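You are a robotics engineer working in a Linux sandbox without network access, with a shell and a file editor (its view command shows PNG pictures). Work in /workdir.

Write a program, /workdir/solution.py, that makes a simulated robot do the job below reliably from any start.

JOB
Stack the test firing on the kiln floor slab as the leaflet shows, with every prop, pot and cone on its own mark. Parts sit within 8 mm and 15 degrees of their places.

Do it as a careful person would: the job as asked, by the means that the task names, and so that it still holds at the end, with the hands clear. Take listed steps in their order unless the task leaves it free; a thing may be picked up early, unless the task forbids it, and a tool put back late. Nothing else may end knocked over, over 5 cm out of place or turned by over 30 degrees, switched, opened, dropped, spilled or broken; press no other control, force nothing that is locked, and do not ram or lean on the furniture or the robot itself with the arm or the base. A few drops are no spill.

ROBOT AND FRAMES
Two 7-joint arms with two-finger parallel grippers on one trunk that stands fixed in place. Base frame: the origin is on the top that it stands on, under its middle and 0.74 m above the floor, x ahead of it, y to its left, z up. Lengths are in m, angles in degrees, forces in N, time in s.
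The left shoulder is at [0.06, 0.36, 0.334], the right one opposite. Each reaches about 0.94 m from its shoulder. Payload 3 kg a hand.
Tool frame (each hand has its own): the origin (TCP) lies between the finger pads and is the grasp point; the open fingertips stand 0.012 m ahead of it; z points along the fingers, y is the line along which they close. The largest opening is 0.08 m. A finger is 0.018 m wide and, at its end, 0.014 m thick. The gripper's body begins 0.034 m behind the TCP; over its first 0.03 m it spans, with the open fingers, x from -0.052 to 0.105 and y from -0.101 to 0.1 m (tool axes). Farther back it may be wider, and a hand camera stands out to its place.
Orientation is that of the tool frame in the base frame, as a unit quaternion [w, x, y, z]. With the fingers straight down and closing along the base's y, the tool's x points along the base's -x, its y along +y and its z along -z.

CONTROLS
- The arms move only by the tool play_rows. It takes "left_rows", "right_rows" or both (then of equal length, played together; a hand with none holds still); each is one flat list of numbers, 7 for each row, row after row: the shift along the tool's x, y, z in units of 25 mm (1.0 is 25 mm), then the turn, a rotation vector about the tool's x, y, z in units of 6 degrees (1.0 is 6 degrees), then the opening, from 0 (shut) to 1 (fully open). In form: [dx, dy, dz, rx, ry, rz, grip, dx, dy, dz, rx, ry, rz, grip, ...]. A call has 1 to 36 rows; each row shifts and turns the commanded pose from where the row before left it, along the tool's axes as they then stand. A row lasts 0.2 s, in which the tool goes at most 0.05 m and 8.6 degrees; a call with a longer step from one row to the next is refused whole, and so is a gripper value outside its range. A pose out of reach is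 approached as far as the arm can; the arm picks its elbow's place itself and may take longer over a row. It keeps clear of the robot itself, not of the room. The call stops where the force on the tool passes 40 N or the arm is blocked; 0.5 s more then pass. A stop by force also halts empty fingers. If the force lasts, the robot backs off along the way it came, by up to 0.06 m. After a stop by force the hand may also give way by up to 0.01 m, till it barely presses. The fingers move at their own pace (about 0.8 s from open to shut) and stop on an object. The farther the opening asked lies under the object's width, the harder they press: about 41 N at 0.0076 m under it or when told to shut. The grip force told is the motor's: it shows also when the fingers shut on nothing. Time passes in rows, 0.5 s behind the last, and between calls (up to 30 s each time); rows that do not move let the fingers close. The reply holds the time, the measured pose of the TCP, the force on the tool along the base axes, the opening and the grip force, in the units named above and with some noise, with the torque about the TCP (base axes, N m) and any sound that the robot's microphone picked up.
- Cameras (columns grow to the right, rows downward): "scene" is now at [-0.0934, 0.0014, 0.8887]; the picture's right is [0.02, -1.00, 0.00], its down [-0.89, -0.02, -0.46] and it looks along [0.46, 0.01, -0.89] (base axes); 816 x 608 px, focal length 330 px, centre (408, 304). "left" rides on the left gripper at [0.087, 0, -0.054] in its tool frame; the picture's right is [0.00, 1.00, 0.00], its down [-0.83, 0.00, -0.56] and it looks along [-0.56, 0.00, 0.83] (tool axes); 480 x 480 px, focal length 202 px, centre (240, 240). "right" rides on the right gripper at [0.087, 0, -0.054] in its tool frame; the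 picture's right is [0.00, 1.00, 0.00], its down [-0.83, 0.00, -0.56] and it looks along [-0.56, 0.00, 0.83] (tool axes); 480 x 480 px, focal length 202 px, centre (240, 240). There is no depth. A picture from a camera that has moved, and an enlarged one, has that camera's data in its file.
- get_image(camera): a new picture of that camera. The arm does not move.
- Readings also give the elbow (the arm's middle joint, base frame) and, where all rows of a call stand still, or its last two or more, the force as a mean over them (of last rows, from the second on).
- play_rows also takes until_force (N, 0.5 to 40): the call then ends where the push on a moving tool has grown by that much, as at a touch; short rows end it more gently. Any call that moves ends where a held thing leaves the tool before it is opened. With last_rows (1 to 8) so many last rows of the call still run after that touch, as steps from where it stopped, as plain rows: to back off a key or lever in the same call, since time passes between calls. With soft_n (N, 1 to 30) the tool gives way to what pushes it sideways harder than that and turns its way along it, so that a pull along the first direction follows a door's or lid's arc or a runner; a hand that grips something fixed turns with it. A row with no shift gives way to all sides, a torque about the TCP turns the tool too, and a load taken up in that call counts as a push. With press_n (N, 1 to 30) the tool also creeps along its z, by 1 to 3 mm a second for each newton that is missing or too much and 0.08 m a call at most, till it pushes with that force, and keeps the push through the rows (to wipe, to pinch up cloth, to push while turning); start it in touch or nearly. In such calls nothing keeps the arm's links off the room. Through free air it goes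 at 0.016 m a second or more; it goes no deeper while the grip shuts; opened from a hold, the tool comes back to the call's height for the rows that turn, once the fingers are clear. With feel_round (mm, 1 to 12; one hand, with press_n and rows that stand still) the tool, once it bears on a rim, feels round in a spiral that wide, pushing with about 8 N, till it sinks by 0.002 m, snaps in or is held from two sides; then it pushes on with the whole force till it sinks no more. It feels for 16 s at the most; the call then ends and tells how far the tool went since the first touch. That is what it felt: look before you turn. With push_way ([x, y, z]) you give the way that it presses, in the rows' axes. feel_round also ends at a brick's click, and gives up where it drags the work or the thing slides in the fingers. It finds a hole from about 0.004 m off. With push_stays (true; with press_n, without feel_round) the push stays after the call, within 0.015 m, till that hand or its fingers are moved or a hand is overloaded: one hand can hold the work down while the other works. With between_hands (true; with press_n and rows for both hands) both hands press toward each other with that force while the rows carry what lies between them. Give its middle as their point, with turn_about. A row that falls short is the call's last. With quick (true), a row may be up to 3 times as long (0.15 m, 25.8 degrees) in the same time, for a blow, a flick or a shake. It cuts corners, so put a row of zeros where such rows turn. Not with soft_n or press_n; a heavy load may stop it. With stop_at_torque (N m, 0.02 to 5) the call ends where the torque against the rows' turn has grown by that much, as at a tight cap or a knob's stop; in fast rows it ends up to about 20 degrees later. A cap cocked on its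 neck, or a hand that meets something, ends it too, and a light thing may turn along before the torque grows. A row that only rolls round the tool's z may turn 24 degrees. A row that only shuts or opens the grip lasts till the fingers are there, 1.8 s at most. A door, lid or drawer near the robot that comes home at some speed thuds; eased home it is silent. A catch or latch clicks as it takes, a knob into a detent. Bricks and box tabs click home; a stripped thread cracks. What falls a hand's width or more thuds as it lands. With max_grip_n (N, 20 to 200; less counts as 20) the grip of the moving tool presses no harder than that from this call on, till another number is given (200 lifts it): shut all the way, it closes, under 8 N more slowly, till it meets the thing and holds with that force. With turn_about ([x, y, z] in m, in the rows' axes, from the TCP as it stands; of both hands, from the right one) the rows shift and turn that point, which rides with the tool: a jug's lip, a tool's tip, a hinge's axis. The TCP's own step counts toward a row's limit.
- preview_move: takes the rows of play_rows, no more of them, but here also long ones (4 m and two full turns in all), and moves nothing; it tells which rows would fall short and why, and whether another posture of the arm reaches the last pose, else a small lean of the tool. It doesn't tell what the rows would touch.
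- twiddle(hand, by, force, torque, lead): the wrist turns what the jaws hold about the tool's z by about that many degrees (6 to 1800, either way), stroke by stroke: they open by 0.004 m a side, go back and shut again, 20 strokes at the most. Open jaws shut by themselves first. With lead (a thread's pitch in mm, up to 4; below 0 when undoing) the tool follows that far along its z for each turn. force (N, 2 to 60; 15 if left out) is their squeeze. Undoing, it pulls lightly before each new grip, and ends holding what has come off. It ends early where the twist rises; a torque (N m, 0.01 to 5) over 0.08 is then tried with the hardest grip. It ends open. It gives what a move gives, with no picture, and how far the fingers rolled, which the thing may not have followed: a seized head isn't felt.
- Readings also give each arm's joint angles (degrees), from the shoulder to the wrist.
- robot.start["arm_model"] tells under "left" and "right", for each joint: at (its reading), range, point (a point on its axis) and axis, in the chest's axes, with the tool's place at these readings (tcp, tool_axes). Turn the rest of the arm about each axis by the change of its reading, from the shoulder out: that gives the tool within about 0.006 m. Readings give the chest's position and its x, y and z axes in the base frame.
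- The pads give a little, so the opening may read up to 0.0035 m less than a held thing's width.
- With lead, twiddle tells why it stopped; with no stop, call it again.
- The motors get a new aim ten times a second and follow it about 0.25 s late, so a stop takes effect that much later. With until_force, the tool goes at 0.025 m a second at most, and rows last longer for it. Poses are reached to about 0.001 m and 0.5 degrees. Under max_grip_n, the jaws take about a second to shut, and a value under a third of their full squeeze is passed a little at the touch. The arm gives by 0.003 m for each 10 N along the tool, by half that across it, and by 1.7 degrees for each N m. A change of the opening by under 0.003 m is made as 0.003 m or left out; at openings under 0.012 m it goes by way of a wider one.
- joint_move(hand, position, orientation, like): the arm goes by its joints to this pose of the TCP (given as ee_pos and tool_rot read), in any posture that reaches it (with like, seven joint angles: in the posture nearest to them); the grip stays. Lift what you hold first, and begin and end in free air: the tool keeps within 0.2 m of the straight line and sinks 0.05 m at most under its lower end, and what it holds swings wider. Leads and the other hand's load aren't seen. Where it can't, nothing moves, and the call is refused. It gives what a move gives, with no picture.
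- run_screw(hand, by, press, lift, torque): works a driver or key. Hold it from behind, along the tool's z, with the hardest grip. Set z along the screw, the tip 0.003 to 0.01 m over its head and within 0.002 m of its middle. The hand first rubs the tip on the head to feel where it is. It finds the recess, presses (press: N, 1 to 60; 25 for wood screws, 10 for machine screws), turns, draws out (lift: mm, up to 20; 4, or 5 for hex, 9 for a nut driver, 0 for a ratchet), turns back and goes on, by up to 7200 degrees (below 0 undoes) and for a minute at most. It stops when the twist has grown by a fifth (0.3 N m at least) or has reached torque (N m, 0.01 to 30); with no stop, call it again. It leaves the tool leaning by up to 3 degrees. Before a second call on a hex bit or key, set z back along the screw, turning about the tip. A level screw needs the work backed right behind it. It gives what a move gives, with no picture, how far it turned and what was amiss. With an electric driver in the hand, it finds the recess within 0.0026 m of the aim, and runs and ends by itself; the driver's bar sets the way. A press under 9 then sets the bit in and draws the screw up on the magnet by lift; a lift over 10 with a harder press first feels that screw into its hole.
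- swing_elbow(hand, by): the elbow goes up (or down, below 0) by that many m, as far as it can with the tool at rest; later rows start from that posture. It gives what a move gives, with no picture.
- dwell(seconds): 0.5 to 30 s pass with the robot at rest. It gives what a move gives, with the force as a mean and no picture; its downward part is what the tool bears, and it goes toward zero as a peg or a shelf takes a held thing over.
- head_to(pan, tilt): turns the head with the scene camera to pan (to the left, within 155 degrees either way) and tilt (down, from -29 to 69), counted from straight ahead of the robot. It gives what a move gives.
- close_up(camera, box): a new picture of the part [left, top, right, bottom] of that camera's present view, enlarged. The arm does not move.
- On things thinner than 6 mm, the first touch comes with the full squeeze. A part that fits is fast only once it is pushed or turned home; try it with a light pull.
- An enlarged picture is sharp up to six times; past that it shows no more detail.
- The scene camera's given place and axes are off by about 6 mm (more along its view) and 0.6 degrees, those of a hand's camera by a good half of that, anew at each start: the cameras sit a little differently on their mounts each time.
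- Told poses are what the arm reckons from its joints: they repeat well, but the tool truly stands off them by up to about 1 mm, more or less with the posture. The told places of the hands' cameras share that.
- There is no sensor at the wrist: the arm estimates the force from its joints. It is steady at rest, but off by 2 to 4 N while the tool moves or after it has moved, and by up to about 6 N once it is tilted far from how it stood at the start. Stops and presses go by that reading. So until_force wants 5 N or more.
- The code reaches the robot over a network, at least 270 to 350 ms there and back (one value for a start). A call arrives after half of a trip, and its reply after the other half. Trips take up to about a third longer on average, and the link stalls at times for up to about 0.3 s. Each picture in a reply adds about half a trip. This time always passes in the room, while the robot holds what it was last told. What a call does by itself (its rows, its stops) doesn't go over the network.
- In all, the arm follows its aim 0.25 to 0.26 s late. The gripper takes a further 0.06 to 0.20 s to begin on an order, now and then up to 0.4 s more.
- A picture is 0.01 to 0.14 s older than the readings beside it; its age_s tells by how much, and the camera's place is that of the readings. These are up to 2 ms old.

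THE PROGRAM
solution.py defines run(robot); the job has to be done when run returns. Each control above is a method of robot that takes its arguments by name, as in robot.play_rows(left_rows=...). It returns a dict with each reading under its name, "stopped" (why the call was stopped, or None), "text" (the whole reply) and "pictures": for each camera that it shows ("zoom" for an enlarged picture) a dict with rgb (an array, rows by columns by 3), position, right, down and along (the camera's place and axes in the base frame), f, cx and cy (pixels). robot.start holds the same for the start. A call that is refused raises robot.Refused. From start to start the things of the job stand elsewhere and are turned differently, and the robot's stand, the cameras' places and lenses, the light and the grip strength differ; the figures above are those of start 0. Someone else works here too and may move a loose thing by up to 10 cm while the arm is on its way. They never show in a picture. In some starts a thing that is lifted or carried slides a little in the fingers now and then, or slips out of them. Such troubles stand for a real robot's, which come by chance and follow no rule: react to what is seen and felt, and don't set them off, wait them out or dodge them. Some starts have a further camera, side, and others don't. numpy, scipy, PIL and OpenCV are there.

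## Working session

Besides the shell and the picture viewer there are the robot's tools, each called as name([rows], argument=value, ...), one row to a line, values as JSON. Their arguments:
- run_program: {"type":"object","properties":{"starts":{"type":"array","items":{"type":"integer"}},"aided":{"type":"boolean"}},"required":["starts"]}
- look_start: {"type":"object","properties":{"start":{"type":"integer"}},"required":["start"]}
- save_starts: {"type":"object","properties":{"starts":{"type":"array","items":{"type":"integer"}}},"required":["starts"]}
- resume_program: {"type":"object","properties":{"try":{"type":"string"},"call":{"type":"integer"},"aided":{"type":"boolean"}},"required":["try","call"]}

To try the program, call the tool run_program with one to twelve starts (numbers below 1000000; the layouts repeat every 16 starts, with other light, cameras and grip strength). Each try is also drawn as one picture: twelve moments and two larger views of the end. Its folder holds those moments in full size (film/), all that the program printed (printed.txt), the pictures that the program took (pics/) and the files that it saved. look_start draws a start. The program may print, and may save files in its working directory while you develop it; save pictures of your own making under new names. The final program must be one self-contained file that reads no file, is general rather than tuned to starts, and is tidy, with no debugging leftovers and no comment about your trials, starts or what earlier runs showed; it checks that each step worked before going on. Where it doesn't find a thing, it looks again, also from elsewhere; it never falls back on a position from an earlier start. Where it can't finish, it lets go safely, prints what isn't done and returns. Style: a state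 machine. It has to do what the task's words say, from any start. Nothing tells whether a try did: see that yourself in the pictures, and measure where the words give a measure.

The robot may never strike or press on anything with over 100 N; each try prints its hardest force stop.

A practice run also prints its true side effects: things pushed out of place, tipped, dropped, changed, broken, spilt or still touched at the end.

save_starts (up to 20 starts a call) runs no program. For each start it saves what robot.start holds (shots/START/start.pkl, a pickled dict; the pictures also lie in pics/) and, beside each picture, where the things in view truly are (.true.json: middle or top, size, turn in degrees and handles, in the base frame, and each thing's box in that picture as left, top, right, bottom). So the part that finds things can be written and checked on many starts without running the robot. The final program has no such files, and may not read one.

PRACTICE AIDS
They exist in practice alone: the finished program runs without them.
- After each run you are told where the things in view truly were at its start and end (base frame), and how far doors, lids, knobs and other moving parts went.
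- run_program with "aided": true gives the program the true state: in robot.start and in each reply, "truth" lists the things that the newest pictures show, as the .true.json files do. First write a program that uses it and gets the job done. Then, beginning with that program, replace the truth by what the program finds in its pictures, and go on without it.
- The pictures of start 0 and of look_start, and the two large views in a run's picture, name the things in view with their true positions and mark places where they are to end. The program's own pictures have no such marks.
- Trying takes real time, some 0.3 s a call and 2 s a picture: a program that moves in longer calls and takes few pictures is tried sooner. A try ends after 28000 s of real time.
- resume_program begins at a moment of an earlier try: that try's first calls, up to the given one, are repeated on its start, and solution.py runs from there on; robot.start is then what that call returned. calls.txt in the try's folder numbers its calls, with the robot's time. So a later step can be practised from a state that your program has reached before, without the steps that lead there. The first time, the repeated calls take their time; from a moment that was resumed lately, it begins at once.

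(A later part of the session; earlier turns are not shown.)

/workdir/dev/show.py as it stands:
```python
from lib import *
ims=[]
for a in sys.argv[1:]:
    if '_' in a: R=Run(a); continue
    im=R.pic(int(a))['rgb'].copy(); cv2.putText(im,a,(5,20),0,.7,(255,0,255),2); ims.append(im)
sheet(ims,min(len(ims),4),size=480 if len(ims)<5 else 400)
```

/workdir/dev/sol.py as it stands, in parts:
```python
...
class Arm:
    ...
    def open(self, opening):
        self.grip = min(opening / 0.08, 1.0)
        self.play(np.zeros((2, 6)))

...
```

View /workdir/runs/013_start10/film.png

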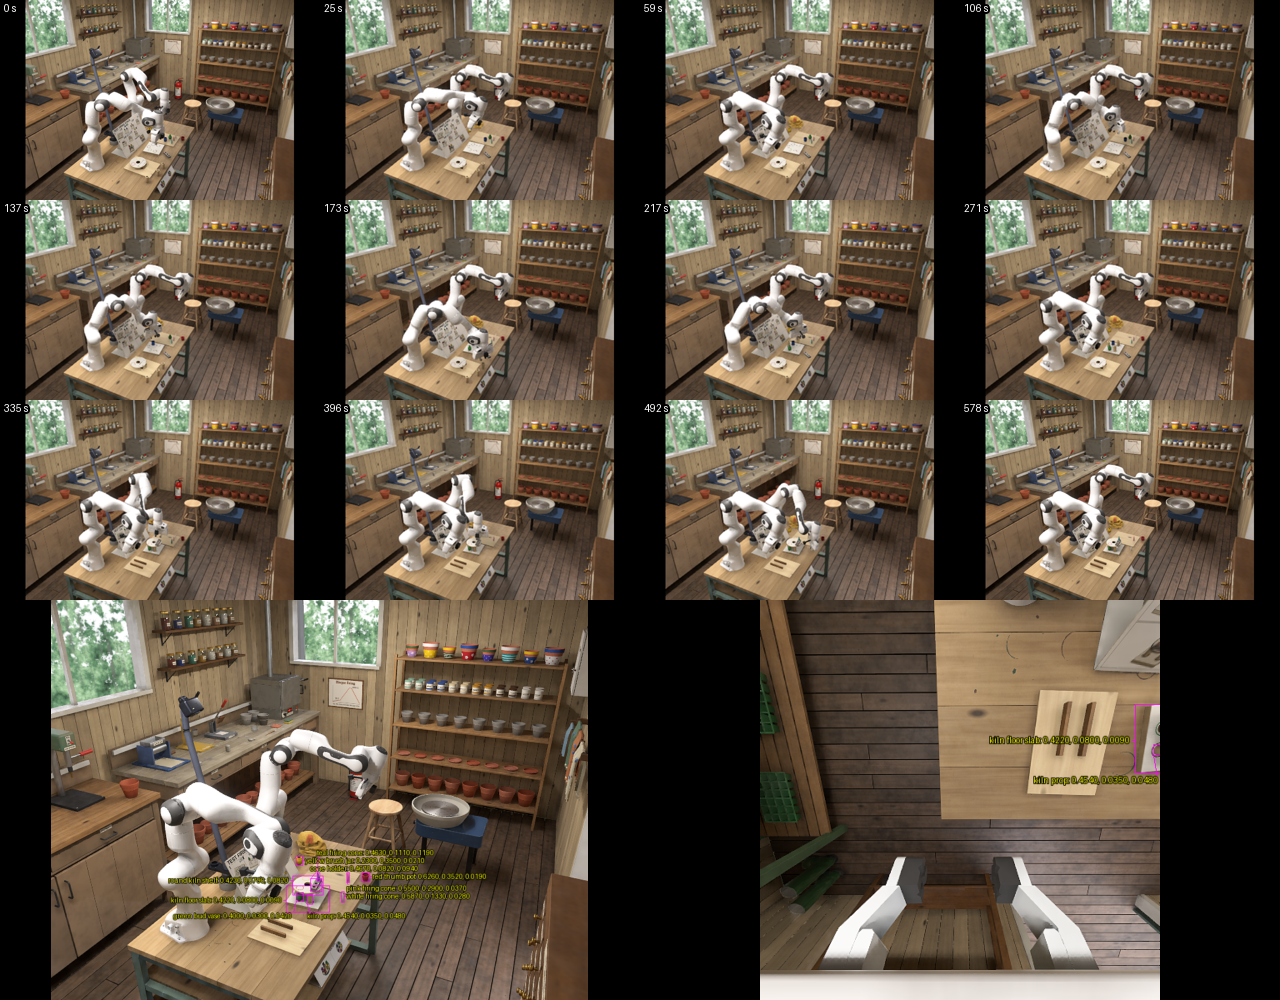

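```bash
cd /workdir && for s in 3 19 9 10 0 4; do echo "== $s"; grep -E "FREE|SETBACK" runs/013_start$s/log.txt | cut -c1-190; done; python3 dev/show.py 013_start10 98 99 101 103
```

```text
== 3
337 c201 p80 follow holder <(627.8 -55.2 50.3 yaw-72 tilt4.1@26) e0.98 c0.90 s0.94> FREE 0.39 [1.1 0.0 -2.3] ERR[-1.2 -1.2 0.3] tilt 4
366 c218 p87 follow holder <(630.5 -54.0 52.5 yaw-73 tilt0.3) e0.95 c0.88 s0.95> FREE 0.10 [1.6 -0.6 -0.7] ERR[0.5 0.0 -0.5] tilt 0
403 c243 p97 follow teal <(495.4 44.5 168.0 yaw-15 tilt8.3@-108) e0.99 c0.95 s0.58> FREE 0.11 [-6.6 -0.3 3.0] ERR[-1.6 -5.5 3.0] tilt 0
424 c261 p106 SETBACK the teal cone did not go down on its place
447 c279 p114 SETBACK the teal cone did not go down on its place
688 c446 p186 follow red <(468.7 407.7 63.2 yaw0 tilt0.4) e0.95 c1.00 s0.97> FREE 0.08 [0.8 -0.1 -0.6] ERR[-0.3 -0.3 0.2] tilt 0
== 19
214 c133 p53 follow prop <(478.7 70.0 92.4 yaw90 tilt0.6) e0.89 c1.00 s0.97> FREE 0.11 [0.8 0.5 -0.2] ERR[-0.3 -1.0 -0.6] tilt 0
300 c194 p79 follow shelf <(469.9 -233.8 78.2 yaw2 tilt0.4) e0.92 c0.89 s0.62> FREE 0.13 [0.9 0.5 0.1] ERR[-1.1 -0.8 0.2] tilt 0
302 c195 p79 SETBACK the left hand was stopped on its way
411 c267 p110 follow holder <(627.1 -54.0 50.5 yaw-72 tilt3.7@24) e0.92 c0.88 s0.96> FREE 0.36 [0.8 0.0 -2.3] ERR[-0.9 -1.0 -0.5] tilt 4
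469 c306 p126 follow teal <(587.6 183.4 82.9 yaw-0 tilt6.4@-94) e0.97 c0.95 s0.58> FREE 0.11 [-4.0 0.1 1.2] ERR[-0.4 -3.6 0.9] tilt 0
518 c339 p139 follow white <(497.5 22.5 134.5 yaw-60 tilt4.1@80) e0.97 c0.99 s0.61> FREE 0.09 [-1.1 0.2 -0.4] ERR[1.5 2.5 1.5] tilt 1
616 c406 p166 follow red <(426.2 -15.4 149.7 yaw-135 tilt3.3@-119) e0.95 c1.00 s0.93> FREE 0.36 [-2.5 -0.0 -0.1] ERR[0.2 -0.4 -0.3] tilt 4
== 9
151 c84 p34 follow green <(589.1 401.1 62.3 yaw84 tilt84.5@88) e1.00 c0.77 s1.00> FREE 0.13 [-1.5 -0.3 0.7] ERR[-0.9 0.1 0.3] tilt 84
282 c171 p69 follow prop <(671.0 -413.7 74.8 yaw0 tilt0.6) e0.92 c0.86 s0.95> FREE 0.11 [0.8 -0.2 0.9] ERR[1.0 0.3 -0.2] tilt 0
463 c299 p122 follow pink <(614.6 249.7 84.0 yaw0 tilt1.2) e0.99 c1.00 s0.52> FREE 0.11 [-1.4 -0.2 2.7] ERR[-0.4 0.7 2.0] tilt 0
609 c396 p158 follow teal <(579.3 -204.3 84.2 yaw-76 tilt8.4@-31) e0.99 c0.49 s0.58> FREE 0.10 [-5.2 -0.6 1.4] ERR[4.3 -1.3 1.2] tilt 0
640 c415 p165 SETBACK no way was found to put the cone holder down
698 c456 p182 follow shelf <(456.1 26.9 126.9 yaw7 tilt0.6) e0.92 c0.93 s0.73> FREE 0.17 [1.1 -0.9 0.8] ERR[-0.9 0.9 -0.1] tilt 0
721 c472 p190 follow shelf <(455.3 26.4 126.6 yaw7 tilt0.3) e0.93 c0.93 s0.73> FREE 0.12 [0.9 -0.6 -0.0] ERR[-0.7 1.4 -0.4] tilt 0
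777 c512 p206 follow shelf <(458.2 -241.3 78.2 yaw38 tilt0.3) e0.87 c0.92 s0.67> FREE 0.10 [0.8 0.3 -0.4] ERR[-0.8 -1.3 0.2] tilt 0
859 c569 p229 follow teal <(495.4 61.5 122.0 yaw31 tilt16.6@3) e1.00 c0.79 s0.33> FREE 0.15 [0.1 -0.2 1.9] ERR[-0.6 0.5 2.0] tilt 0
981 c646 p260 follow yellow <(700.1 193.2 59.7 yaw178 tilt93.7@-5) e0.94 c1.00 s0.86> FREE 0.15 [1.1 0.1 -1.6] ERR[0.1 0.2 -0.3] tilt 94
1057 c689 p276 follow yellow <(439.7 310.7 75.1 yaw-124 tilt0.4) e0.99 c1.00 s0.82> FREE 0.13 [1.0 -0.1 -0.1] ERR[-0.3 0.7 0.1] tilt 0
== 10
214 c125 p52 follow prop <(621.4 -240.0 74.4 yaw-0 tilt0.6) e0.88 c1.00 s0.96> FREE 0.08 [1.3 -0.1 -0.6] ERR[0.4 -0.0 -0.6] tilt 0
256 c152 p64 follow prop <(455.7 33.1 52.8 yaw-135 tilt0.4) e0.85 c1.00 s0.91> FREE 0.08 [1.1 -0.0 -0.4] ERR[0.7 -0.9 -0.2] tilt 1
283 c169 p70 follow shelf <(403.1 -199.9 77.6 yaw-1 tilt0.4) e0.93 c0.92 s0.77> FREE 0.12 [0.9 1.1 -0.4] ERR[-0.9 -0.9 -0.4] tilt 0
366 c224 p93 follow teal <(462.4 112.6 121.1 yaw-104 tilt17.8@15) e1.00 c1.00 s0.36> FREE 0.18 [0.2 -0.4 1.3] ERR[-0.6 -0.4 2.1] tilt 1
396 c244 p101 follow white <(465.0 88.4 137.1 yaw60 tilt5.9@105) e0.95 c0.92 s0.41> FREE 0.10 [-5.0 -0.0 2.6] ERR[-1.0 4.4 2.1] tilt 0
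428 c271 p114 SETBACK the white cone did not go down on its place
454 c287 p121 follow white <(528.3 -246.4 42.0 yaw-90 tilt4.9@-45) e0.95 c0.76 s0.66> FREE 0.09 [-2.0 -0.1 0.7] ERR[4.3 -4.4 4.0] tilt 5
456 c289 p122 SETBACK the white cone did not go down on its place
481 c307 p130 SETBACK the white cone did not go down on its place
502 c325 p138 SETBACK the white cone did not go down on its place
520 c341 p146 SETBACK the white cone did not go down on its place
539 c357 p154 SETBACK the white cone did not go down on its place
557 c373 p162 SETBACK the white cone did not go down on its place
== 0
126 c64 p26 follow blue <(374.5 139.8 82.5 yaw-75 tilt0.2) e0.93 c0.97 s0.85> FREE 0.15 [1.3 -0.6 -0.1] ERR[0.5 -0.2 0.5] tilt 0
320 c193 p81 follow green <(310.4 72.8 86.5 yaw-15 tilt0.1) e0.94 c0.95 s0.77> FREE 0.09 [-0.9 0.2 0.3] ERR[-0.6 -0.2 0.5] tilt 0
385 c234 p98 follow shelf <(183.4 -100.1 77.5 yaw-48 tilt0.7) e0.91 c0.94 s0.71> FREE 0.21 [1.1 0.3 -0.7] ERR[-1.6 -0.1 -0.5] tilt 0
484 c302 p126 follow white <(656.4 175.1 85.5 yaw-0 tilt8.0@63) e0.97 c0.93 s0.62> FREE 0.13 [-6.9 -0.3 3.7] ERR[2.4 5.1 3.5] tilt 0
496 c310 p129 follow white <(457.2 -85.2 31.4 yaw45 tilt5.3@-75) e0.98 c0.96 s0.50> FREE 0.10 [2.8 0.1 -1.4] ERR[-1.8 2.8 3.4] tilt 8
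505 c318 p133 SETBACK the white cone did not go down on its place
530 c337 p141 SETBACK the white cone did not go down on its place
650 c419 p177 follow pink <(375.5 34.1 122.9 yaw-16 tilt18.2@-133) e0.98 c1.00 s0.35> FREE 0.15 [0.1 0.1 2.0] ERR[-1.5 0.1 2.9] tilt 0
688 c441 p185 follow yellow <(372.8 137.5 111.5 yaw30 tilt0.6) e0.95 c1.00 s0.83> FREE 0.09 [0.8 0.2 -0.6] ERR[0.8 0.5 -0.5] tilt 0
== 4
167 c87 p35 follow green <(530.1 293.8 78.7 yaw-82 tilt1.3) e0.91 c0.96 s1.00> FREE 0.52 [-1.5 0.1 1.3] ERR[0.1 -0.2 0.7] tilt 1
480 c291 p117 follow white <(499.6 -20.0 123.5 yaw-27 tilt31.8@86) e0.86 c1.00 s0.39> FREE 0.20 [0.5 -0.8 3.2] ERR[-1.4 2.0 4.5] tilt 2
516 c315 p127 follow pink <(495.4 -45.1 119.0 yaw-28 tilt22.9@93) e0.79 c1.00 s0.36> FREE 0.18 [-5.9 -0.3 -0.8] ERR[-0.6 7.9 0.0] tilt 0
519 c317 p128 follow pink <(495.8 -43.5 167.2 yaw-29 tilt10.7@92) e0.97 c1.00 s0.54> FREE 0.32 [-0.8 0.4 3.2] ERR[-0.2 8.5 3.2] tilt 0
540 c333 p135 SETBACK the pink cone did not go down on its place
562 c351 p143 SETBACK the pink cone did not go down on its place
712 c446 p183 follow red <(344.5 302.9 61.2 yaw-180 tilt81.8@-180) e0.91 c1.00 s0.98> FREE 0.08 [-0.8 -0.4 1.5] ERR[0.5 -0.1 0.2] tilt 81
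755 c469 p191 follow red <(543.9 280.8 70.1 yaw60 tilt79.9@63) e0.97 c1.00 s0.95> FREE 0.13 [1.6 -0.5 -1.0] ERR[-1.1 0.8 0.1] tilt 81
764 c473 p192 follow red <(588.3 314.1 74.1 yaw-88 tilt0.8) e0.97 c1.00 s0.95> FREE 0.39 [-1.1 0.6 0.9] ERR[-0.7 0.1 1.1] tilt 1
```

View /workdir/dev/m.jpg

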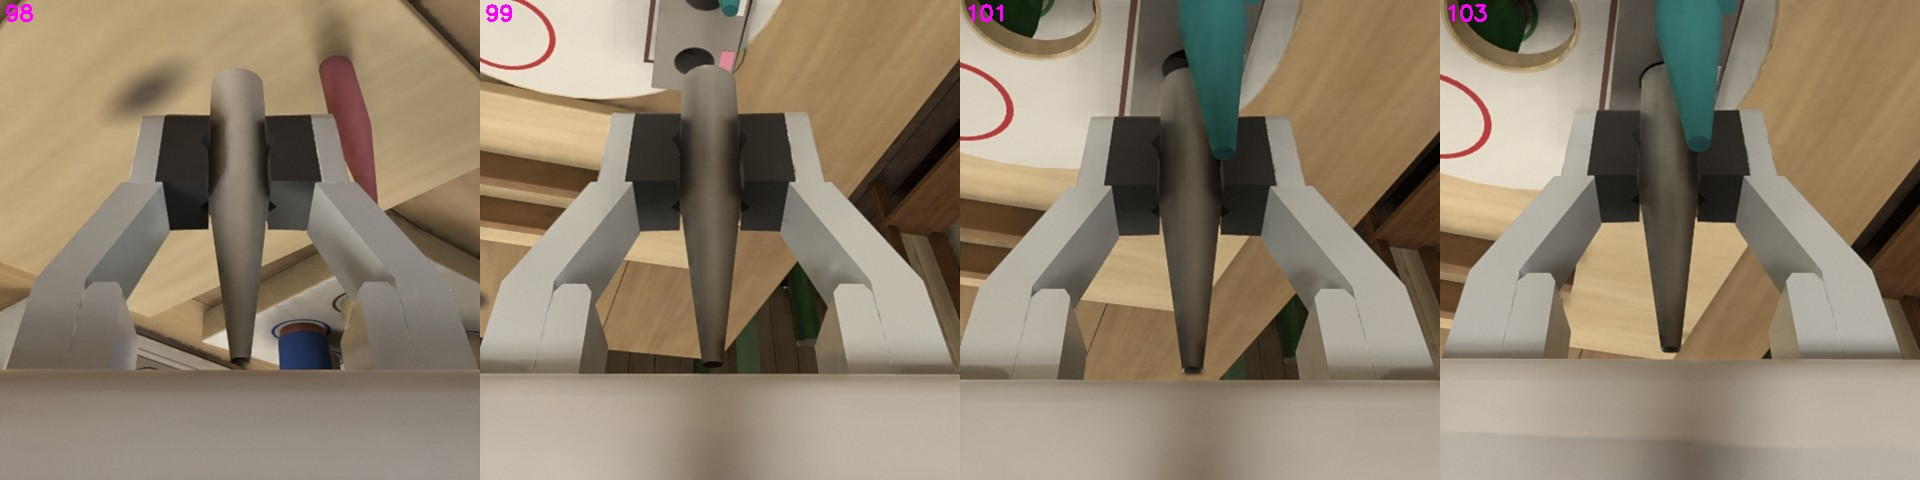

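```bash
cd /workdir && grep -E "transfer|SETBACK|glide|swing|review|seek|delivery" runs/013_start9/log.txt | sed -n '12,200p' | cut -c1-200
```

```text
70 c52 p22 seek green 0.75 (590.2 400.0 17.1 yaw83 tilt84.7@88) ERR[-0.8 -1.0 1.1] tilt 84
70 c52 p22 seek red 0.80 (609.5 -8.1 19.0 yaw0 tilt0.0) ERR[0.5 -0.1 -0.0] tilt 0
70 c52 p22 seek yellow 0.77 (699.6 194.0 17.0 yaw178 tilt92.0@-4) ERR[0.6 1.0 2.0] tilt 94
70 c52 p22 seek teal 0.92 (616.9 193.3 37.0 yaw0 tilt0.0) ERR[0.9 0.3 -0.0] tilt 0
70 c52 p22 seek pink 0.96 (616.4 248.2 37.0 yaw-0 tilt0.0) ERR[0.4 0.2 -0.0] tilt 0
70 c52 p22 seek white 0.85 (615.3 303.3 37.0 yaw-0 tilt0.0) ERR[0.3 0.3 -0.0] tilt 0
70 c52 p22 seek prop 0.68 (612.2 -228.7 39.0 yaw0 tilt0.0) ERR[0.2 0.3 -0.0] tilt 0
70 c52 p22 seek prop 0.61 (594.8 -381.0 30.0 yaw0 tilt0.0) ERR[-0.2 -0.0 -0.0] tilt 0
70 c52 p22 seek prop 0.57 (669.9 -413.2 30.0 yaw0 tilt0.0) ERR[0.9 -0.2 0.0] tilt 0
70 c52 p22 transfer <right blue cost 0.1 pitch 0 at [0.0 0.0 5.0] open 43 goal (421.9 67.9 38.0 yaw45 tilt0.0) MARK>
110 c61 p25 delivery <right blue cost 0.1 pitch 0 at [0.0 0.0 5.0] open 43 goal (421.9 67.9 38.0 yaw120 tilt0.0) MARK>
126 c73 p31 transfer <left green cost 3.8 pitch -30 at [-4.0 -0.0 -4.8] open 44 goal (420.0 290.0 32.5 yaw-92 tilt0.0) spot>
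136 c75 p31 swing None [-14.3 1.0 0.0 101.9 -4.9 96.6 -14.0] [-4.1 0.8 -10.3 102.0 -4.8 96.3 -14.0]
142 c80 p33 seek green 0.80 (590.4 399.9 17.0 yaw85 tilt85.1@88) ERR[-0.6 -1.1 1.0] tilt 84
142 c80 p33 review holder <(663.6 296.3 13.9 yaw13 tilt12.4@9) e0.72 c0.65 s0.99> 7.46 was ERR[0.2 -0.4 -0.5] tilt 16
142 c80 p33 review white <(615.4 298.8 37.0 yaw0 tilt0.0) e0.90 c0.59 s1.00> 4.58 was ERR[0.3 0.3 -0.0] tilt 0
151 c84 p34 delivery <left green cost 4.8 pitch -30 at [-4.0 -0.0 -4.8] open 44 goal (420.0 290.0 32.5 yaw-92 tilt0.0) spot>
169 c95 p39 transfer <right green cost 0.9 pitch 0 at [-0.0 -0.0 -4.8] open 44 goal (434.7 -25.3 41.5 yaw-47 tilt0.0) MARK>
174 c97 p39 swing None [-14.3 0.9 0.0 101.9 -4.9 96.6 -14.0] [-9.1 0.9 -5.3 101.9 -4.8 96.6 -14.2]
179 c100 p39 glide None [1.7 -0.5 0.4]
188 c106 p42 delivery <right green cost 1.3 pitch 0 at [-0.0 -0.0 -4.8] open 44 goal (434.7 -25.3 41.5 yaw-32 tilt0.0) MARK>
204 c119 p48 transfer <right prop cost 0.1 pitch 0 at [0.0 0.0 13.0] open 38 goal (400.0 17.7 48.0 yaw-15 tilt0.0) MARK>
210 c122 p48 glide None [-0.8 1.3 0.3]
219 c128 p51 delivery <right prop cost 0.2 pitch 0 at [0.0 0.0 13.0] open 38 goal (400.0 17.7 48.0 yaw-15 tilt0.0) MARK>
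235 c141 p57 transfer <right prop cost 0.1 pitch 0 at [0.0 0.0 13.0] open 38 goal (476.8 76.7 48.0 yaw0 tilt0.0) MARK>
251 c150 p60 delivery <right prop cost 0.1 pitch 0 at [0.0 0.0 13.0] open 38 goal (476.8 76.7 48.0 yaw0 tilt0.0) MARK>
267 c162 p66 transfer <right prop cost 0.1 pitch 0 at [0.0 0.0 13.0] open 38 goal (489.9 -19.6 48.0 yaw-30 tilt0.0) MARK>
278 c168 p68 glide None [-0.9 0.1 -0.9]
282 c171 p69 delivery <right prop cost 0.1 pitch 0 at [0.0 0.0 13.0] open 38 goal (489.9 -19.6 48.0 yaw30 tilt0.0) MARK>
287 c173 p69 glide None [-0.5 1.1 -0.3]
297 c183 p75 transfer <left shelf cost 0.3 pitch 0 at [40.3 23.2 -3.3] open 69 goal (455.3 24.6 82.0 yaw8 tilt0.0) MARK>
303 c185 p75 swing None [-14.3 1.0 0.0 101.9 -4.9 96.6 -14.0] [-10.6 0.9 -3.5 101.9 -5.0 96.6 -13.8]
305 c186 p75 glide None [-0.2 -1.5 0.1]
318 c194 p78 delivery <left shelf cost 0.4 pitch 0 at [40.3 23.2 -3.3] open 69 goal (455.3 24.6 82.0 yaw8 tilt0.0) MARK>
334 c207 p84 transfer <left holder cost 5.6 pitch 0 at [0.0 0.0 6.5] open 38 goal (500.6 31.0 93.8 yaw8 tilt0.0) MARK>
346 c213 p86 glide None [1.1 0.3 -0.8]
349 c216 p87 delivery <left holder cost 6.4 pitch 0 at [0.0 0.0 6.5] open 38 goal (500.6 31.0 93.8 yaw8 tilt0.0) MARK>
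367 c229 p93 transfer <left teal cost 1.1 pitch 0 at [0.0 -0.0 -5.5] open 22 goal (496.2 60.4 120.3 yaw-30 tilt0.0) MARK>
373 c234 p95 review white <(614.0 303.2 39.3 yaw0 tilt0.4) e0.93 c0.84 s1.00> 2.67 was ERR[0.3 0.3 -0.0] tilt 0
381 c238 p96 delivery <left teal cost 2.2 pitch 0 at [0.0 -0.0 -5.5] open 22 goal (496.2 60.4 120.3 yaw-15 tilt0.0) MARK>
392 c247 p100 glide None [-0.1 1.1 0.6]
399 c253 p103 transfer <left white cost 1.6 pitch 0 at [0.0 0.0 -5.5] open 22 goal (500.9 30.3 120.3 yaw-45 tilt0.0) MARK>
415 c263 p106 delivery <left white cost 2.9 pitch 0 at [0.0 0.0 -5.5] open 22 goal (500.9 30.3 120.3 yaw-45 tilt0.0) MARK>
430 c273 p110 glide stopped in row 4 (left hand): the force on the tool changed by as much as was asked; the commanded pose now lies on the row's line, as far along as the tool got [0.8 -0.7 11.5]
432 c275 p111 glide None [-0.9 0.7 -0.6]
436 c279 p113 glide stopped in row 4 (left hand): the force on the tool changed by as much as was asked; the commanded pose now lies on the row's line, as far along as the tool got [0.8 -0.3 11.4]
447 c290 p119 transfer <left pink cost 2.0 pitch 0 at [0.0 0.0 -5.5] open 22 goal (504.9 0.2 120.3 yaw-0 tilt0.0) MARK>
454 c293 p119 glide None [-0.3 1.7 0.1]
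463 c299 p122 delivery <left pink cost 2.2 pitch 0 at [0.0 0.0 -5.5] open 22 goal (593.9 211.2 37.0 yaw-120 tilt0.0) spot>
474 c305 p124 glide None [0.3 -0.1 1.8]
478 c310 p127 transfer <right pink cost 1.9 pitch 0 at [0.0 0.0 -5.5] open 22 goal (504.9 0.2 120.3 yaw-75 tilt0.0) MARK>
486 c312 p127 swing None [-14.3 0.9 0.0 101.9 -4.9 96.6 -14.0] [-5.6 0.8 -8.8 102.0 -4.8 96.4 -14.1]
500 c321 p130 delivery <right pink cost 3.9 pitch 0 at [0.0 0.0 -5.5] open 22 goal (504.9 0.2 120.3 yaw-75 tilt0.0) MARK>
520 c336 p137 review prop <(492.8 -23.3 55.8 yaw30 tilt0.0) e0.27 c0.00 s0.76> 9.58 was ERR[-0.4 0.4 0.0] tilt 0
520 c337 p138 transfer <left white cost 2.3 pitch 0 at [-0.0 0.0 -5.5] open 22 goal (593.9 211.2 37.0 yaw-75 tilt0.0) spot>
526 c339 p138 swing None [-14.3 1.0 0.0 101.9 -4.9 96.6 -14.0] [-6.8 1.1 -7.6 101.7 -4.9 96.7 -14.2]
537 c346 p140 glide None [-0.6 -1.7 0.1]
541 c349 p141 delivery <left white cost 2.4 pitch 0 at [-0.0 0.0 -5.5] open 22 goal (593.9 211.2 37.0 yaw-75 tilt0.0) spot>
558 c361 p146 transfer <left pink cost 0.7 pitch 0 at [-0.0 0.0 -5.5] open 22 goal (632.6 93.0 28.0 yaw-75 tilt0.0) spot>
575 c372 p149 delivery <left pink cost 0.9 pitch 0 at [-0.0 0.0 -5.5] open 22 goal (632.6 93.0 28.0 yaw-75 tilt0.0) spot>
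584 c378 p151 glide stopped in row 4 (left hand): the force on the tool changed by as much as was asked; the commanded pose now lies on the row's line, as far along as the tool got [0.4 0.7 0.8]
588 c383 p154 transfer <left teal cost 1.4 pitch 0 at [0.0 -0.0 -5.5] open 22 goal (574.6 -202.4 37.0 yaw-75 tilt0.0) spot>
604 c393 p157 delivery <left teal cost 1.4 pitch 0 at [0.0 -0.0 -5.5] open 22 goal (574.6 -202.4 37.0 yaw-75 tilt0.0) spot>
608 c394 p157 swing None [47.6 53.6 0.0 67.6 0.0 58.8 -162.6] [45.5 53.5 3.2 67.9 -2.9 58.5 -161.1]
615 c399 p159 glide None [-0.3 -0.4 2.1]
619 c404 p162 transfer <right holder cost 2.8 pitch 0 at [0.0 0.0 3.7] open 38 goal (458.7 270.3 17.0 yaw8 tilt0.0) spot>
626 c406 p162 swing None [-14.3 0.9 0.0 101.9 -4.9 96.6 -14.0] [-10.8 1.0 -3.5 101.9 -5.0 96.6 -13.9]
640 c415 p165 delivery None
640 c415 p165 SETBACK no way was found to put the cone holder down
644 c418 p166 delivery <right holder cost 4.2 pitch 0 at [0.0 0.0 3.7] open 38 goal (500.7 31.7 93.8 yaw8 tilt0.0) spot>
646 c419 p166 swing None [41.6 22.0 0.0 118.6 0.0 39.7 -56.4] [38.5 22.0 3.2 118.6 -2.0 39.5 -55.0]
657 c429 p171 transfer <right holder cost 2.6 pitch 0 at [0.0 0.0 3.7] open 38 goal (458.7 270.3 17.0 yaw8 tilt0.0) spot>
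668 c436 p174 delivery <right holder cost 3.9 pitch 0 at [0.0 0.0 3.7] open 38 goal (458.7 270.3 17.0 yaw8 tilt0.0) spot>
676 c440 p175 glide None [0.8 0.6 1.1]
683 c447 p179 transfer <right shelf cost 2.0 pitch 0 at [44.9 -12.0 -3.3] open 69 goal (457.8 -240.3 33.0 yaw38 tilt0.0) spot>
698 c456 p182 delivery <right shelf cost 2.0 pitch 0 at [44.9 -12.0 -3.3] open 69 goal (455.2 25.8 81.4 yaw8 tilt0.0) spot>
709 c465 p187 transfer <right shelf cost 1.9 pitch 0 at [44.9 -12.0 -3.3] open 69 goal (457.8 -240.3 33.0 yaw38 tilt0.0) spot>
717 c469 p189 glide None [-1.2 0.1 0.7]
721 c472 p190 delivery <right shelf cost 3.8 pitch 0 at [44.9 -12.0 -3.3] open 69 goal (457.8 -240.3 33.0 yaw38 tilt0.0) spot>
728 c476 p191 glide stopped in row 9 (right hand): the force on the tool passed its limit at 40 N (the readings are from after the stop); the commanded pose is now the measured one [-0.4 0.3 3.8]
730 c478 p192 glide stopped in row 3 (right hand): the force on the tool changed by as much as was asked; the commanded pose now lies on the row's line, as far along as the tool got [0.3 0.6 8.6]
732 c480 p193 glide stopped in row 2 (right hand): the force on the tool changed by as much as was asked; the commanded pose now lies on the row's line, as far along as the tool got [0.0 0.2 3.6]
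734 c482 p194 glide stopped in row 3 (right hand): the force on the tool changed by as much as was asked; the commanded pose now lies on the row's line, as far along as the tool got [0.6 0.3 7.9]
736 c485 p196 delivery <right shelf cost 5.7 pitch 0 at [44.9 -12.0 -3.3] open 69 goal (457.8 -240.3 33.0 yaw38 tilt0.0) spot>
742 c489 p197 glide stopped in row 9 (right hand): the force on the tool changed by as much as was asked; the commanded pose now lies on the row's line, as far along as the tool got [0.0 0.1 3.5]
749 c496 p201 transfer <right prop cost 0.1 pitch 0 at [0.0 0.0 13.0] open 38 goal (489.2 -19.4 48.0 yaw60 tilt0.0) MARK>
755 c501 p203 transfer <left shelf cost 0.3 pitch 0 at [46.5 0.0 -3.3] open 69 goal (454.8 24.7 82.0 yaw8 tilt0.0) MARK>
762 c503 p203 swing None [-14.3 1.0 0.0 101.9 -4.9 96.6 -14.0] [-4.1 1.0 -10.2 101.8 -4.7 96.7 -14.2]
764 c504 p203 glide None [-0.1 -1.8 -0.1]
777 c512 p206 delivery <left shelf cost 0.3 pitch 0 at [46.5 0.0 -3.3] open 69 goal (454.8 24.7 82.0 yaw8 tilt0.0) MARK>
788 c520 p209 glide None [-1.1 0.0 0.4]
792 c525 p212 transfer <right holder cost 2.8 pitch 0 at [0.0 0.0 3.7] open 38 goal (500.0 31.4 93.4 yaw8 tilt0.0) MARK>
798 c527 p212 swing None [-14.3 0.9 0.0 101.9 -4.9 96.6 -14.0] [-8.5 0.8 -6.1 102.0 -4.5 96.5 -14.0]
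799 c528 p212 glide None [0.5 -1.0 -1.1]
813 c536 p215 delivery <right holder cost 4.0 pitch 0 at [0.0 0.0 3.7] open 38 goal (500.0 31.4 93.4 yaw8 tilt0.0) MARK>
829 c549 p221 transfer <right teal cost 1.2 pitch 0 at [0.0 -0.0 -5.5] open 22 goal (496.6 62.5 119.9 yaw-60 tilt0.0) MARK>
844 c558 p224 delivery <right teal cost 2.2 pitch 0 at [0.0 -0.0 -5.5] open 22 goal (496.6 62.5 119.9 yaw30 tilt0.0) MARK>
863 c573 p231 transfer <left white cost 1.7 pitch 0 at [0.0 0.0 -5.5] open 22 goal (499.4 31.7 119.9 yaw-120 tilt0.0) MARK>
871 c575 p231 swing None [-14.3 1.0 0.0 101.9 -4.9 96.6 -14.0] [-6.5 0.9 -7.9 102.0 -4.6 96.4 -14.0]
886 c585 p234 delivery <left white cost 3.1 pitch 0 at [0.0 0.0 -5.5] open 22 goal (499.4 31.7 119.9 yaw-120 tilt0.0) MARK>
906 c600 p241 review teal <(496.2 59.2 118.4 yaw30 tilt0.0) e0.95 c1.00 s0.79> 1.95 was ERR[1.2 0.9 -0.6] tilt 0
906 c600 p241 transfer <left pink cost 1.8 pitch 0 at [0.0 -0.0 -5.5] open 22 goal (504.2 1.5 119.9 yaw-120 tilt0.0) MARK>
922 c610 p244 delivery <left pink cost 3.0 pitch 0 at [0.0 -0.0 -5.5] open 22 goal (504.2 1.5 119.9 yaw-150 tilt0.0) MARK>
936 c620 p248 glide stopped in row 3 (left hand): the force on the tool changed by as much as was asked; the commanded pose now lies on the row's line, as far along as the tool got [0.9 -0.1 12.1]
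942 c626 p251 glide stopped in row 4 (left hand): the force on the tool changed by as much as was asked; the commanded pose now lies on the row's line, as far along as the tool got [0.4 -0.5 12.0]
949 c632 p254 glide stopped in row 10 (left hand): the force on the tool changed by as much as was asked; the commanded pose now lies on the row's line, as far along as the tool got [0.2 -0.3 1.5]
954 c637 p257 review white <(498.7 26.6 118.9 yaw-120 tilt8.1@53) e0.81 c1.00 s0.79> 2.54 was ERR[-0.2 -2.1 -0.6] tilt 0
954 c637 p257 transfer <left yellow cost 4.2 pitch 0 at [-4.0 -0.0 0.0] open 44 goal (613.3 309.7 26.0 yaw-4 tilt90.0@86) spot>
971 c642 p259 seek yellow 0.71 (698.6 193.3 16.9 yaw179 tilt92.7@-5) ERR[-0.4 0.3 1.9] tilt 94
981 c646 p260 delivery <left yellow cost 4.3 pitch 0 at [-4.0 -0.0 0.0] open 44 goal (613.3 309.7 26.0 yaw-4 tilt90.0@86) spot>
996 c657 p265 seek yellow 0.77 (613.0 312.2 23.8 yaw-101 tilt92.8@85) ERR[-0.0 1.2 -0.2] tilt 93
996 c657 p265 transfer <left yellow cost 4.1 pitch -30 at [-4.0 0.0 0.0] open 44 goal (439.4 309.7 30.0 yaw-124 tilt0.0) spot>
1008 c662 p267 seek yellow 0.76 (612.6 311.0 24.7 yaw-91 tilt93.2@85) ERR[-0.4 0.0 0.7] tilt 93
1018 c666 p268 delivery <left yellow cost 5.4 pitch -30 at [-4.0 0.0 0.0] open 44 goal (439.4 309.7 30.0 yaw-124 tilt0.0) spot>
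1030 c671 p269 glide None [1.4 0.1 1.1]
1036 c678 p273 transfer <right yellow cost 0.5 pitch 0 at [0.0 0.0 0.0] open 44 goal (423.4 64.5 106.4 yaw-19 tilt0.0) MARK>
1042 c680 p273 swing None [-14.3 0.9 0.0 101.9 -4.9 96.6 -14.0] [-11.2 0.9 -3.1 101.8 -4.8 96.5 -14.0]
1057 c689 p276 delivery <right yellow cost 0.6 pitch 0 at [0.0 0.0 0.0] open 44 goal (423.4 64.5 106.4 yaw-19 tilt0.0) MARK>
1061 c690 p276 swing None [49.4 16.7 0.0 125.0 -0.6 38.6 -125.8] [46.2 16.7 3.1 125.1 -1.8 38.4 -124.7]
1073 c701 p282 review teal <(496.5 59.1 118.5 yaw31 tilt1.0) e0.90 c1.00 s0.83> 2.26 was ERR[-1.0 -1.6 -0.6] tilt 0
1073 c701 p282 review pink <(504.4 -1.2 118.4 yaw-150 tilt0.0) e0.81 c1.00 s0.76> 4.83 was ERR[-0.1 1.7 3.3] tilt 0
1073 c701 p282 review white <(497.3 23.7 118.9 yaw-120 tilt8.8@77) e0.59 c1.00 s0.81> 2.65 was ERR[-3.2 -3.7 -0.1] tilt 0
1073 c701 p282 transfer <right red cost 0.1 pitch 0 at [0.0 0.0 13.0] open 48 goal (433.6 -19.3 104.4 yaw15 tilt0.0) MARK>
1081 c705 p282 glide None [-0.4 1.1 -0.7]
1086 c708 p284 glide None [0.2 -0.9 1.0]
1090 c711 p285 delivery <right red cost 0.1 pitch 0 at [0.0 0.0 13.0] open 48 goal (433.6 -19.3 104.4 yaw15 tilt0.0) MARK>
1106 c724 p291 review pink <(504.8 0.0 120.3 yaw-150 tilt0.6) e0.83 c1.00 s0.84> 2.11 was ERR[0.9 -0.9 -0.6] tilt 0
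1106 c724 p291 review white <(500.9 27.9 118.4 yaw-119 tilt0.0) e0.60 c1.00 s0.77> 2.95 was ERR[-2.7 -3.5 -0.1] tilt 0
1110 c725 p291 swing None [47.5 36.0 0.0 76.0 -5.3 97.6 -189.8] [44.7 36.1 4.0 75.9 -7.3 97.8 -188.6]
1116 c730 p293 review pink <(506.2 -1.6 121.8 yaw-150 tilt0.5) e0.90 c0.97 s0.82> 2.64 was ERR[0.8 0.0 1.3] tilt 0
1121 c731 p293 swing None [-14.3 1.0 0.0 101.9 -4.9 96.6 -14.0] [-2.7 0.9 -11.7 102.0 -4.6 96.5 -14.1]
```

```bash
cd /workdir && cat > dev/cones.py <<'E'
import re,sys,glob,numpy as np
np.set_printoptions(precision=1,suppress=True)
for f in [g for a in sys.argv[1:] for g in sorted(glob.glob(f'runs/{a}*/log.txt'))]:
    C=[];H=[];stop=''
    for l in open(f):
        m=re.search(r'ERR\[(.*?)\]',l); e=m and np.array(m[1].split(),float)
        w=l.split()
        if w[3]=='follow': C.append((w[4],e,'FREE' in l))
        if w[3]=='realign': H.append((w[4],e))
        if w[3]=='delivery': mark='MARK' in l; arm=w[4][1:]
        if w[3]=='down' and C[-1][0] in('teal','white','pink') and mark:
            print(f[5:-8],w[2],arm,C[-1][0],'cone',C[-2][1],'F'*C[-2][2],'holder',H[-2][1],H[-1][1],'rel',None if C[-2][1] is None else (H[-1][1]-C[-2][1])[:2],' '.join(w[4:7]))
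E
python3 dev/cones.py 013; python3 dev/show.py 013_start9 191 192 138 110
```

```text
013_start0 p121 left teal cone [0.2 0.2 1.2]  holder [-1.3 -1.4 -0.6] [-1.2 -1.3 -0.6] rel [-1.4 -1.5] [-0.3 -0.0 -5.0]
013_start0 p167 left white cone [-0.9  0.6  0.8]  holder [-0.6  1.  -0.6] [-0.5  1.  -0.6] rel [0.4 0.4] [0.9 -0.8 -8.6]
013_start0 p177 left pink cone [-1.7  0.3  0.7]  holder [-0.2  0.6 -0.6] [-0.2  0.8 -0.6] rel [1.5 0.5] [-0.2 -0.4 3.0]
013_start10 p93 left teal cone [ 0.4 -0.5  1.1]  holder [-0.7 -0.3 -0.6] [-1.  -0.6 -0.6] rel [-1.4 -0.1] [0.0 -0.5 1.1]
013_start10 p103 left white cone [-1.   4.4  2.1] F holder [-0.4 -0.5 -0.6] [-0.3 -0.5 -0.6] rel [ 0.7 -4.9] [-0.2 0.4 11.4]
013_start19 p131 right teal cone [-2.5 -3.1  1.3]  holder [ 0.2 -1.  -0.2] [ 0.3 -1.  -0.2] rel [2.8 2.1] [0.1 -0.1 1.5]
013_start19 p141 left white cone [1.5 2.5 1.5] F holder [ 0.6 -0.8 -0.2] [ 0.6 -0.6 -0.2] rel [-0.9 -3.1] [-0.9 0.5 0.9]
013_start19 p151 left pink cone [0.8 0.8 1.3]  holder [-0.2 -0.2 -0.2] [-0.3 -0.2 -0.2] rel [-1.1 -1. ] [0.7 0.3 0.1]
013_start3 p140 right teal cone [-0.3 -1.1  0.7]  holder [ 0.4  0.1 -0.2] [ 0.3  0.2 -0.2] rel [0.6 1.3] [-0.7 0.3 1.1]
013_start3 p150 left white cone [-0.2  0.9  2.3]  holder [-0.4 -0.6 -0.2] [-0.1 -0.9 -0.2] rel [ 0.1 -1.8] [0.8 -0.6 11.5]
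013_start3 p153 left white cone [0.5 1.6 2. ]  holder [-0.1 -0.9 -0.2] [-0.4 -0.7 -0.2] rel [-0.9 -2.3] [0.5 -0.2 12.1]
013_start3 p156 left white cone [-0.   1.   2.2]  holder [-0.4 -0.7 -0.2] [-0.7 -0.7 -0.2] rel [-0.7 -1.7] [0.1 1.5 -3.5]
013_start3 p166 left pink cone [0.6 2.4 2.2]  holder [-0.9 -0.1 -0.2] [-0.9 -0.2 -0.2] rel [-1.5 -2.6] [0.3 -0.0 12.5]
013_start3 p169 left pink cone [0.4 1.6 2.1]  holder [-0.9 -0.2 -0.2] [-0.9 -0.1 -0.2] rel [-1.3 -1.7] [0.8 -0.3 12.5]
013_start3 p172 left pink cone [0.6 2.  2.1]  holder [-0.9 -0.1 -0.2] [-0.2 -0.3 -0.2] rel [-0.8 -2.3] [-0.2 1.9 0.5]
013_start4 p101 left teal cone [-1.2  0.7  0.6]  holder [-0.2  0.3 -0.9] [-0.4  0.3 -0.9] rel [ 0.8 -0.4] [0.6 -0.2 1.0]
013_start4 p111 left white cone [-0.8  2.5  1.5]  holder [-0.8  0.3 -0.9] [-0.9  0.5 -0.9] rel [-0.1 -2. ] [0.5 -1.1 11.9]
013_start4 p114 left white cone [-0.5  2.6  2.2]  holder [-0.9  0.5 -0.9] [-0.7  0.6 -0.9] rel [-0.2 -2. ] [0.7 -0.5 11.9]
013_start4 p117 left white cone [-0.7  3.2  1.7]  holder [-0.7  0.6 -0.9] [ 0.1  0.7 -0.9] rel [ 0.8 -2.5] [-0.6 1.3 3.9]
013_start4 p127 left pink cone [-0.4  1.4  1.4]  holder [-0.6  1.  -0.9] [-0.7  0.9 -0.9] rel [-0.3 -0.5] [-0.4 5.7 -0.6]
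013_start4 p169 left pink cone [-0.2  0.8  0.4]  holder [-0.9  0.2 -0.9] [-0.8  0.2 -0.9] rel [-0.6 -0.6] [0.5 0.4 -0.1]
013_start9 p101 left teal cone [0.  0.1 0.3]  holder [-0.2 -0.4 -0.2] [-0.1 -0.7 -0.2] rel [-0.1 -0.8] [-0.4 -0.3 0.4]
013_start9 p111 left white cone [-0.2  2.7  2.1]  holder [-0.4 -0.3 -0.2] [-0.6 -0.4 -0.2] rel [-0.4 -3.1] [0.7 -0.7 11.7]
013_start9 p114 left white cone [0.  2.3 2.2]  holder [-0.6 -0.4 -0.2] [-0.3 -0.5 -0.2] rel [-0.3 -2.8] [0.4 -0.3 11.3]
013_start9 p117 left white cone [-0.5  3.1  2. ]  holder [-0.3 -0.5 -0.2] [-0.3 -0.1 -0.2] rel [ 0.2 -3.2] [0.0 2.1 0.0]
013_start9 p135 right pink cone [0.7 0.2 0.9]  holder [ 0.1 -0.  -0.2] [ 0.2  0.6 -0.2] rel [-0.5  0.4] [-1.1 0.2 -1.2]
013_start9 p229 right teal cone [-0.8  0.5  0.5]  holder [-0.8  0.1 -0.6] [-0.6 -0.3 -0.6] rel [ 0.2 -0.8] [-0.2 0.1 2.1]
013_start9 p239 left white cone [-0.9  1.7  1.8]  holder [ 0.1 -1.  -0.6] [ 0.2 -0.8 -0.6] rel [ 1.1 -2.5] [0.3 0.6 0.2]
013_start9 p249 left pink cone [0.7 2.4 2.3]  holder [-0.6 -0.2 -0.6] [-0.7 -0.1 -0.6] rel [-1.4 -2.5] [0.7 -0.1 12.5]
013_start9 p252 left pink cone [0.9 3.2 2.4]  holder [-0.7 -0.1 -0.6] [-0.5 -0.  -0.6] rel [-1.4 -3.2] [0.2 -0.4 12.4]
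013_start9 p255 left pink cone [0.1 2.5 2.3]  holder [-0.5 -0.  -0.6] [-1.  -0.2 -0.6] rel [-1.1 -2.7] [0.4 1.2 0.3]
```

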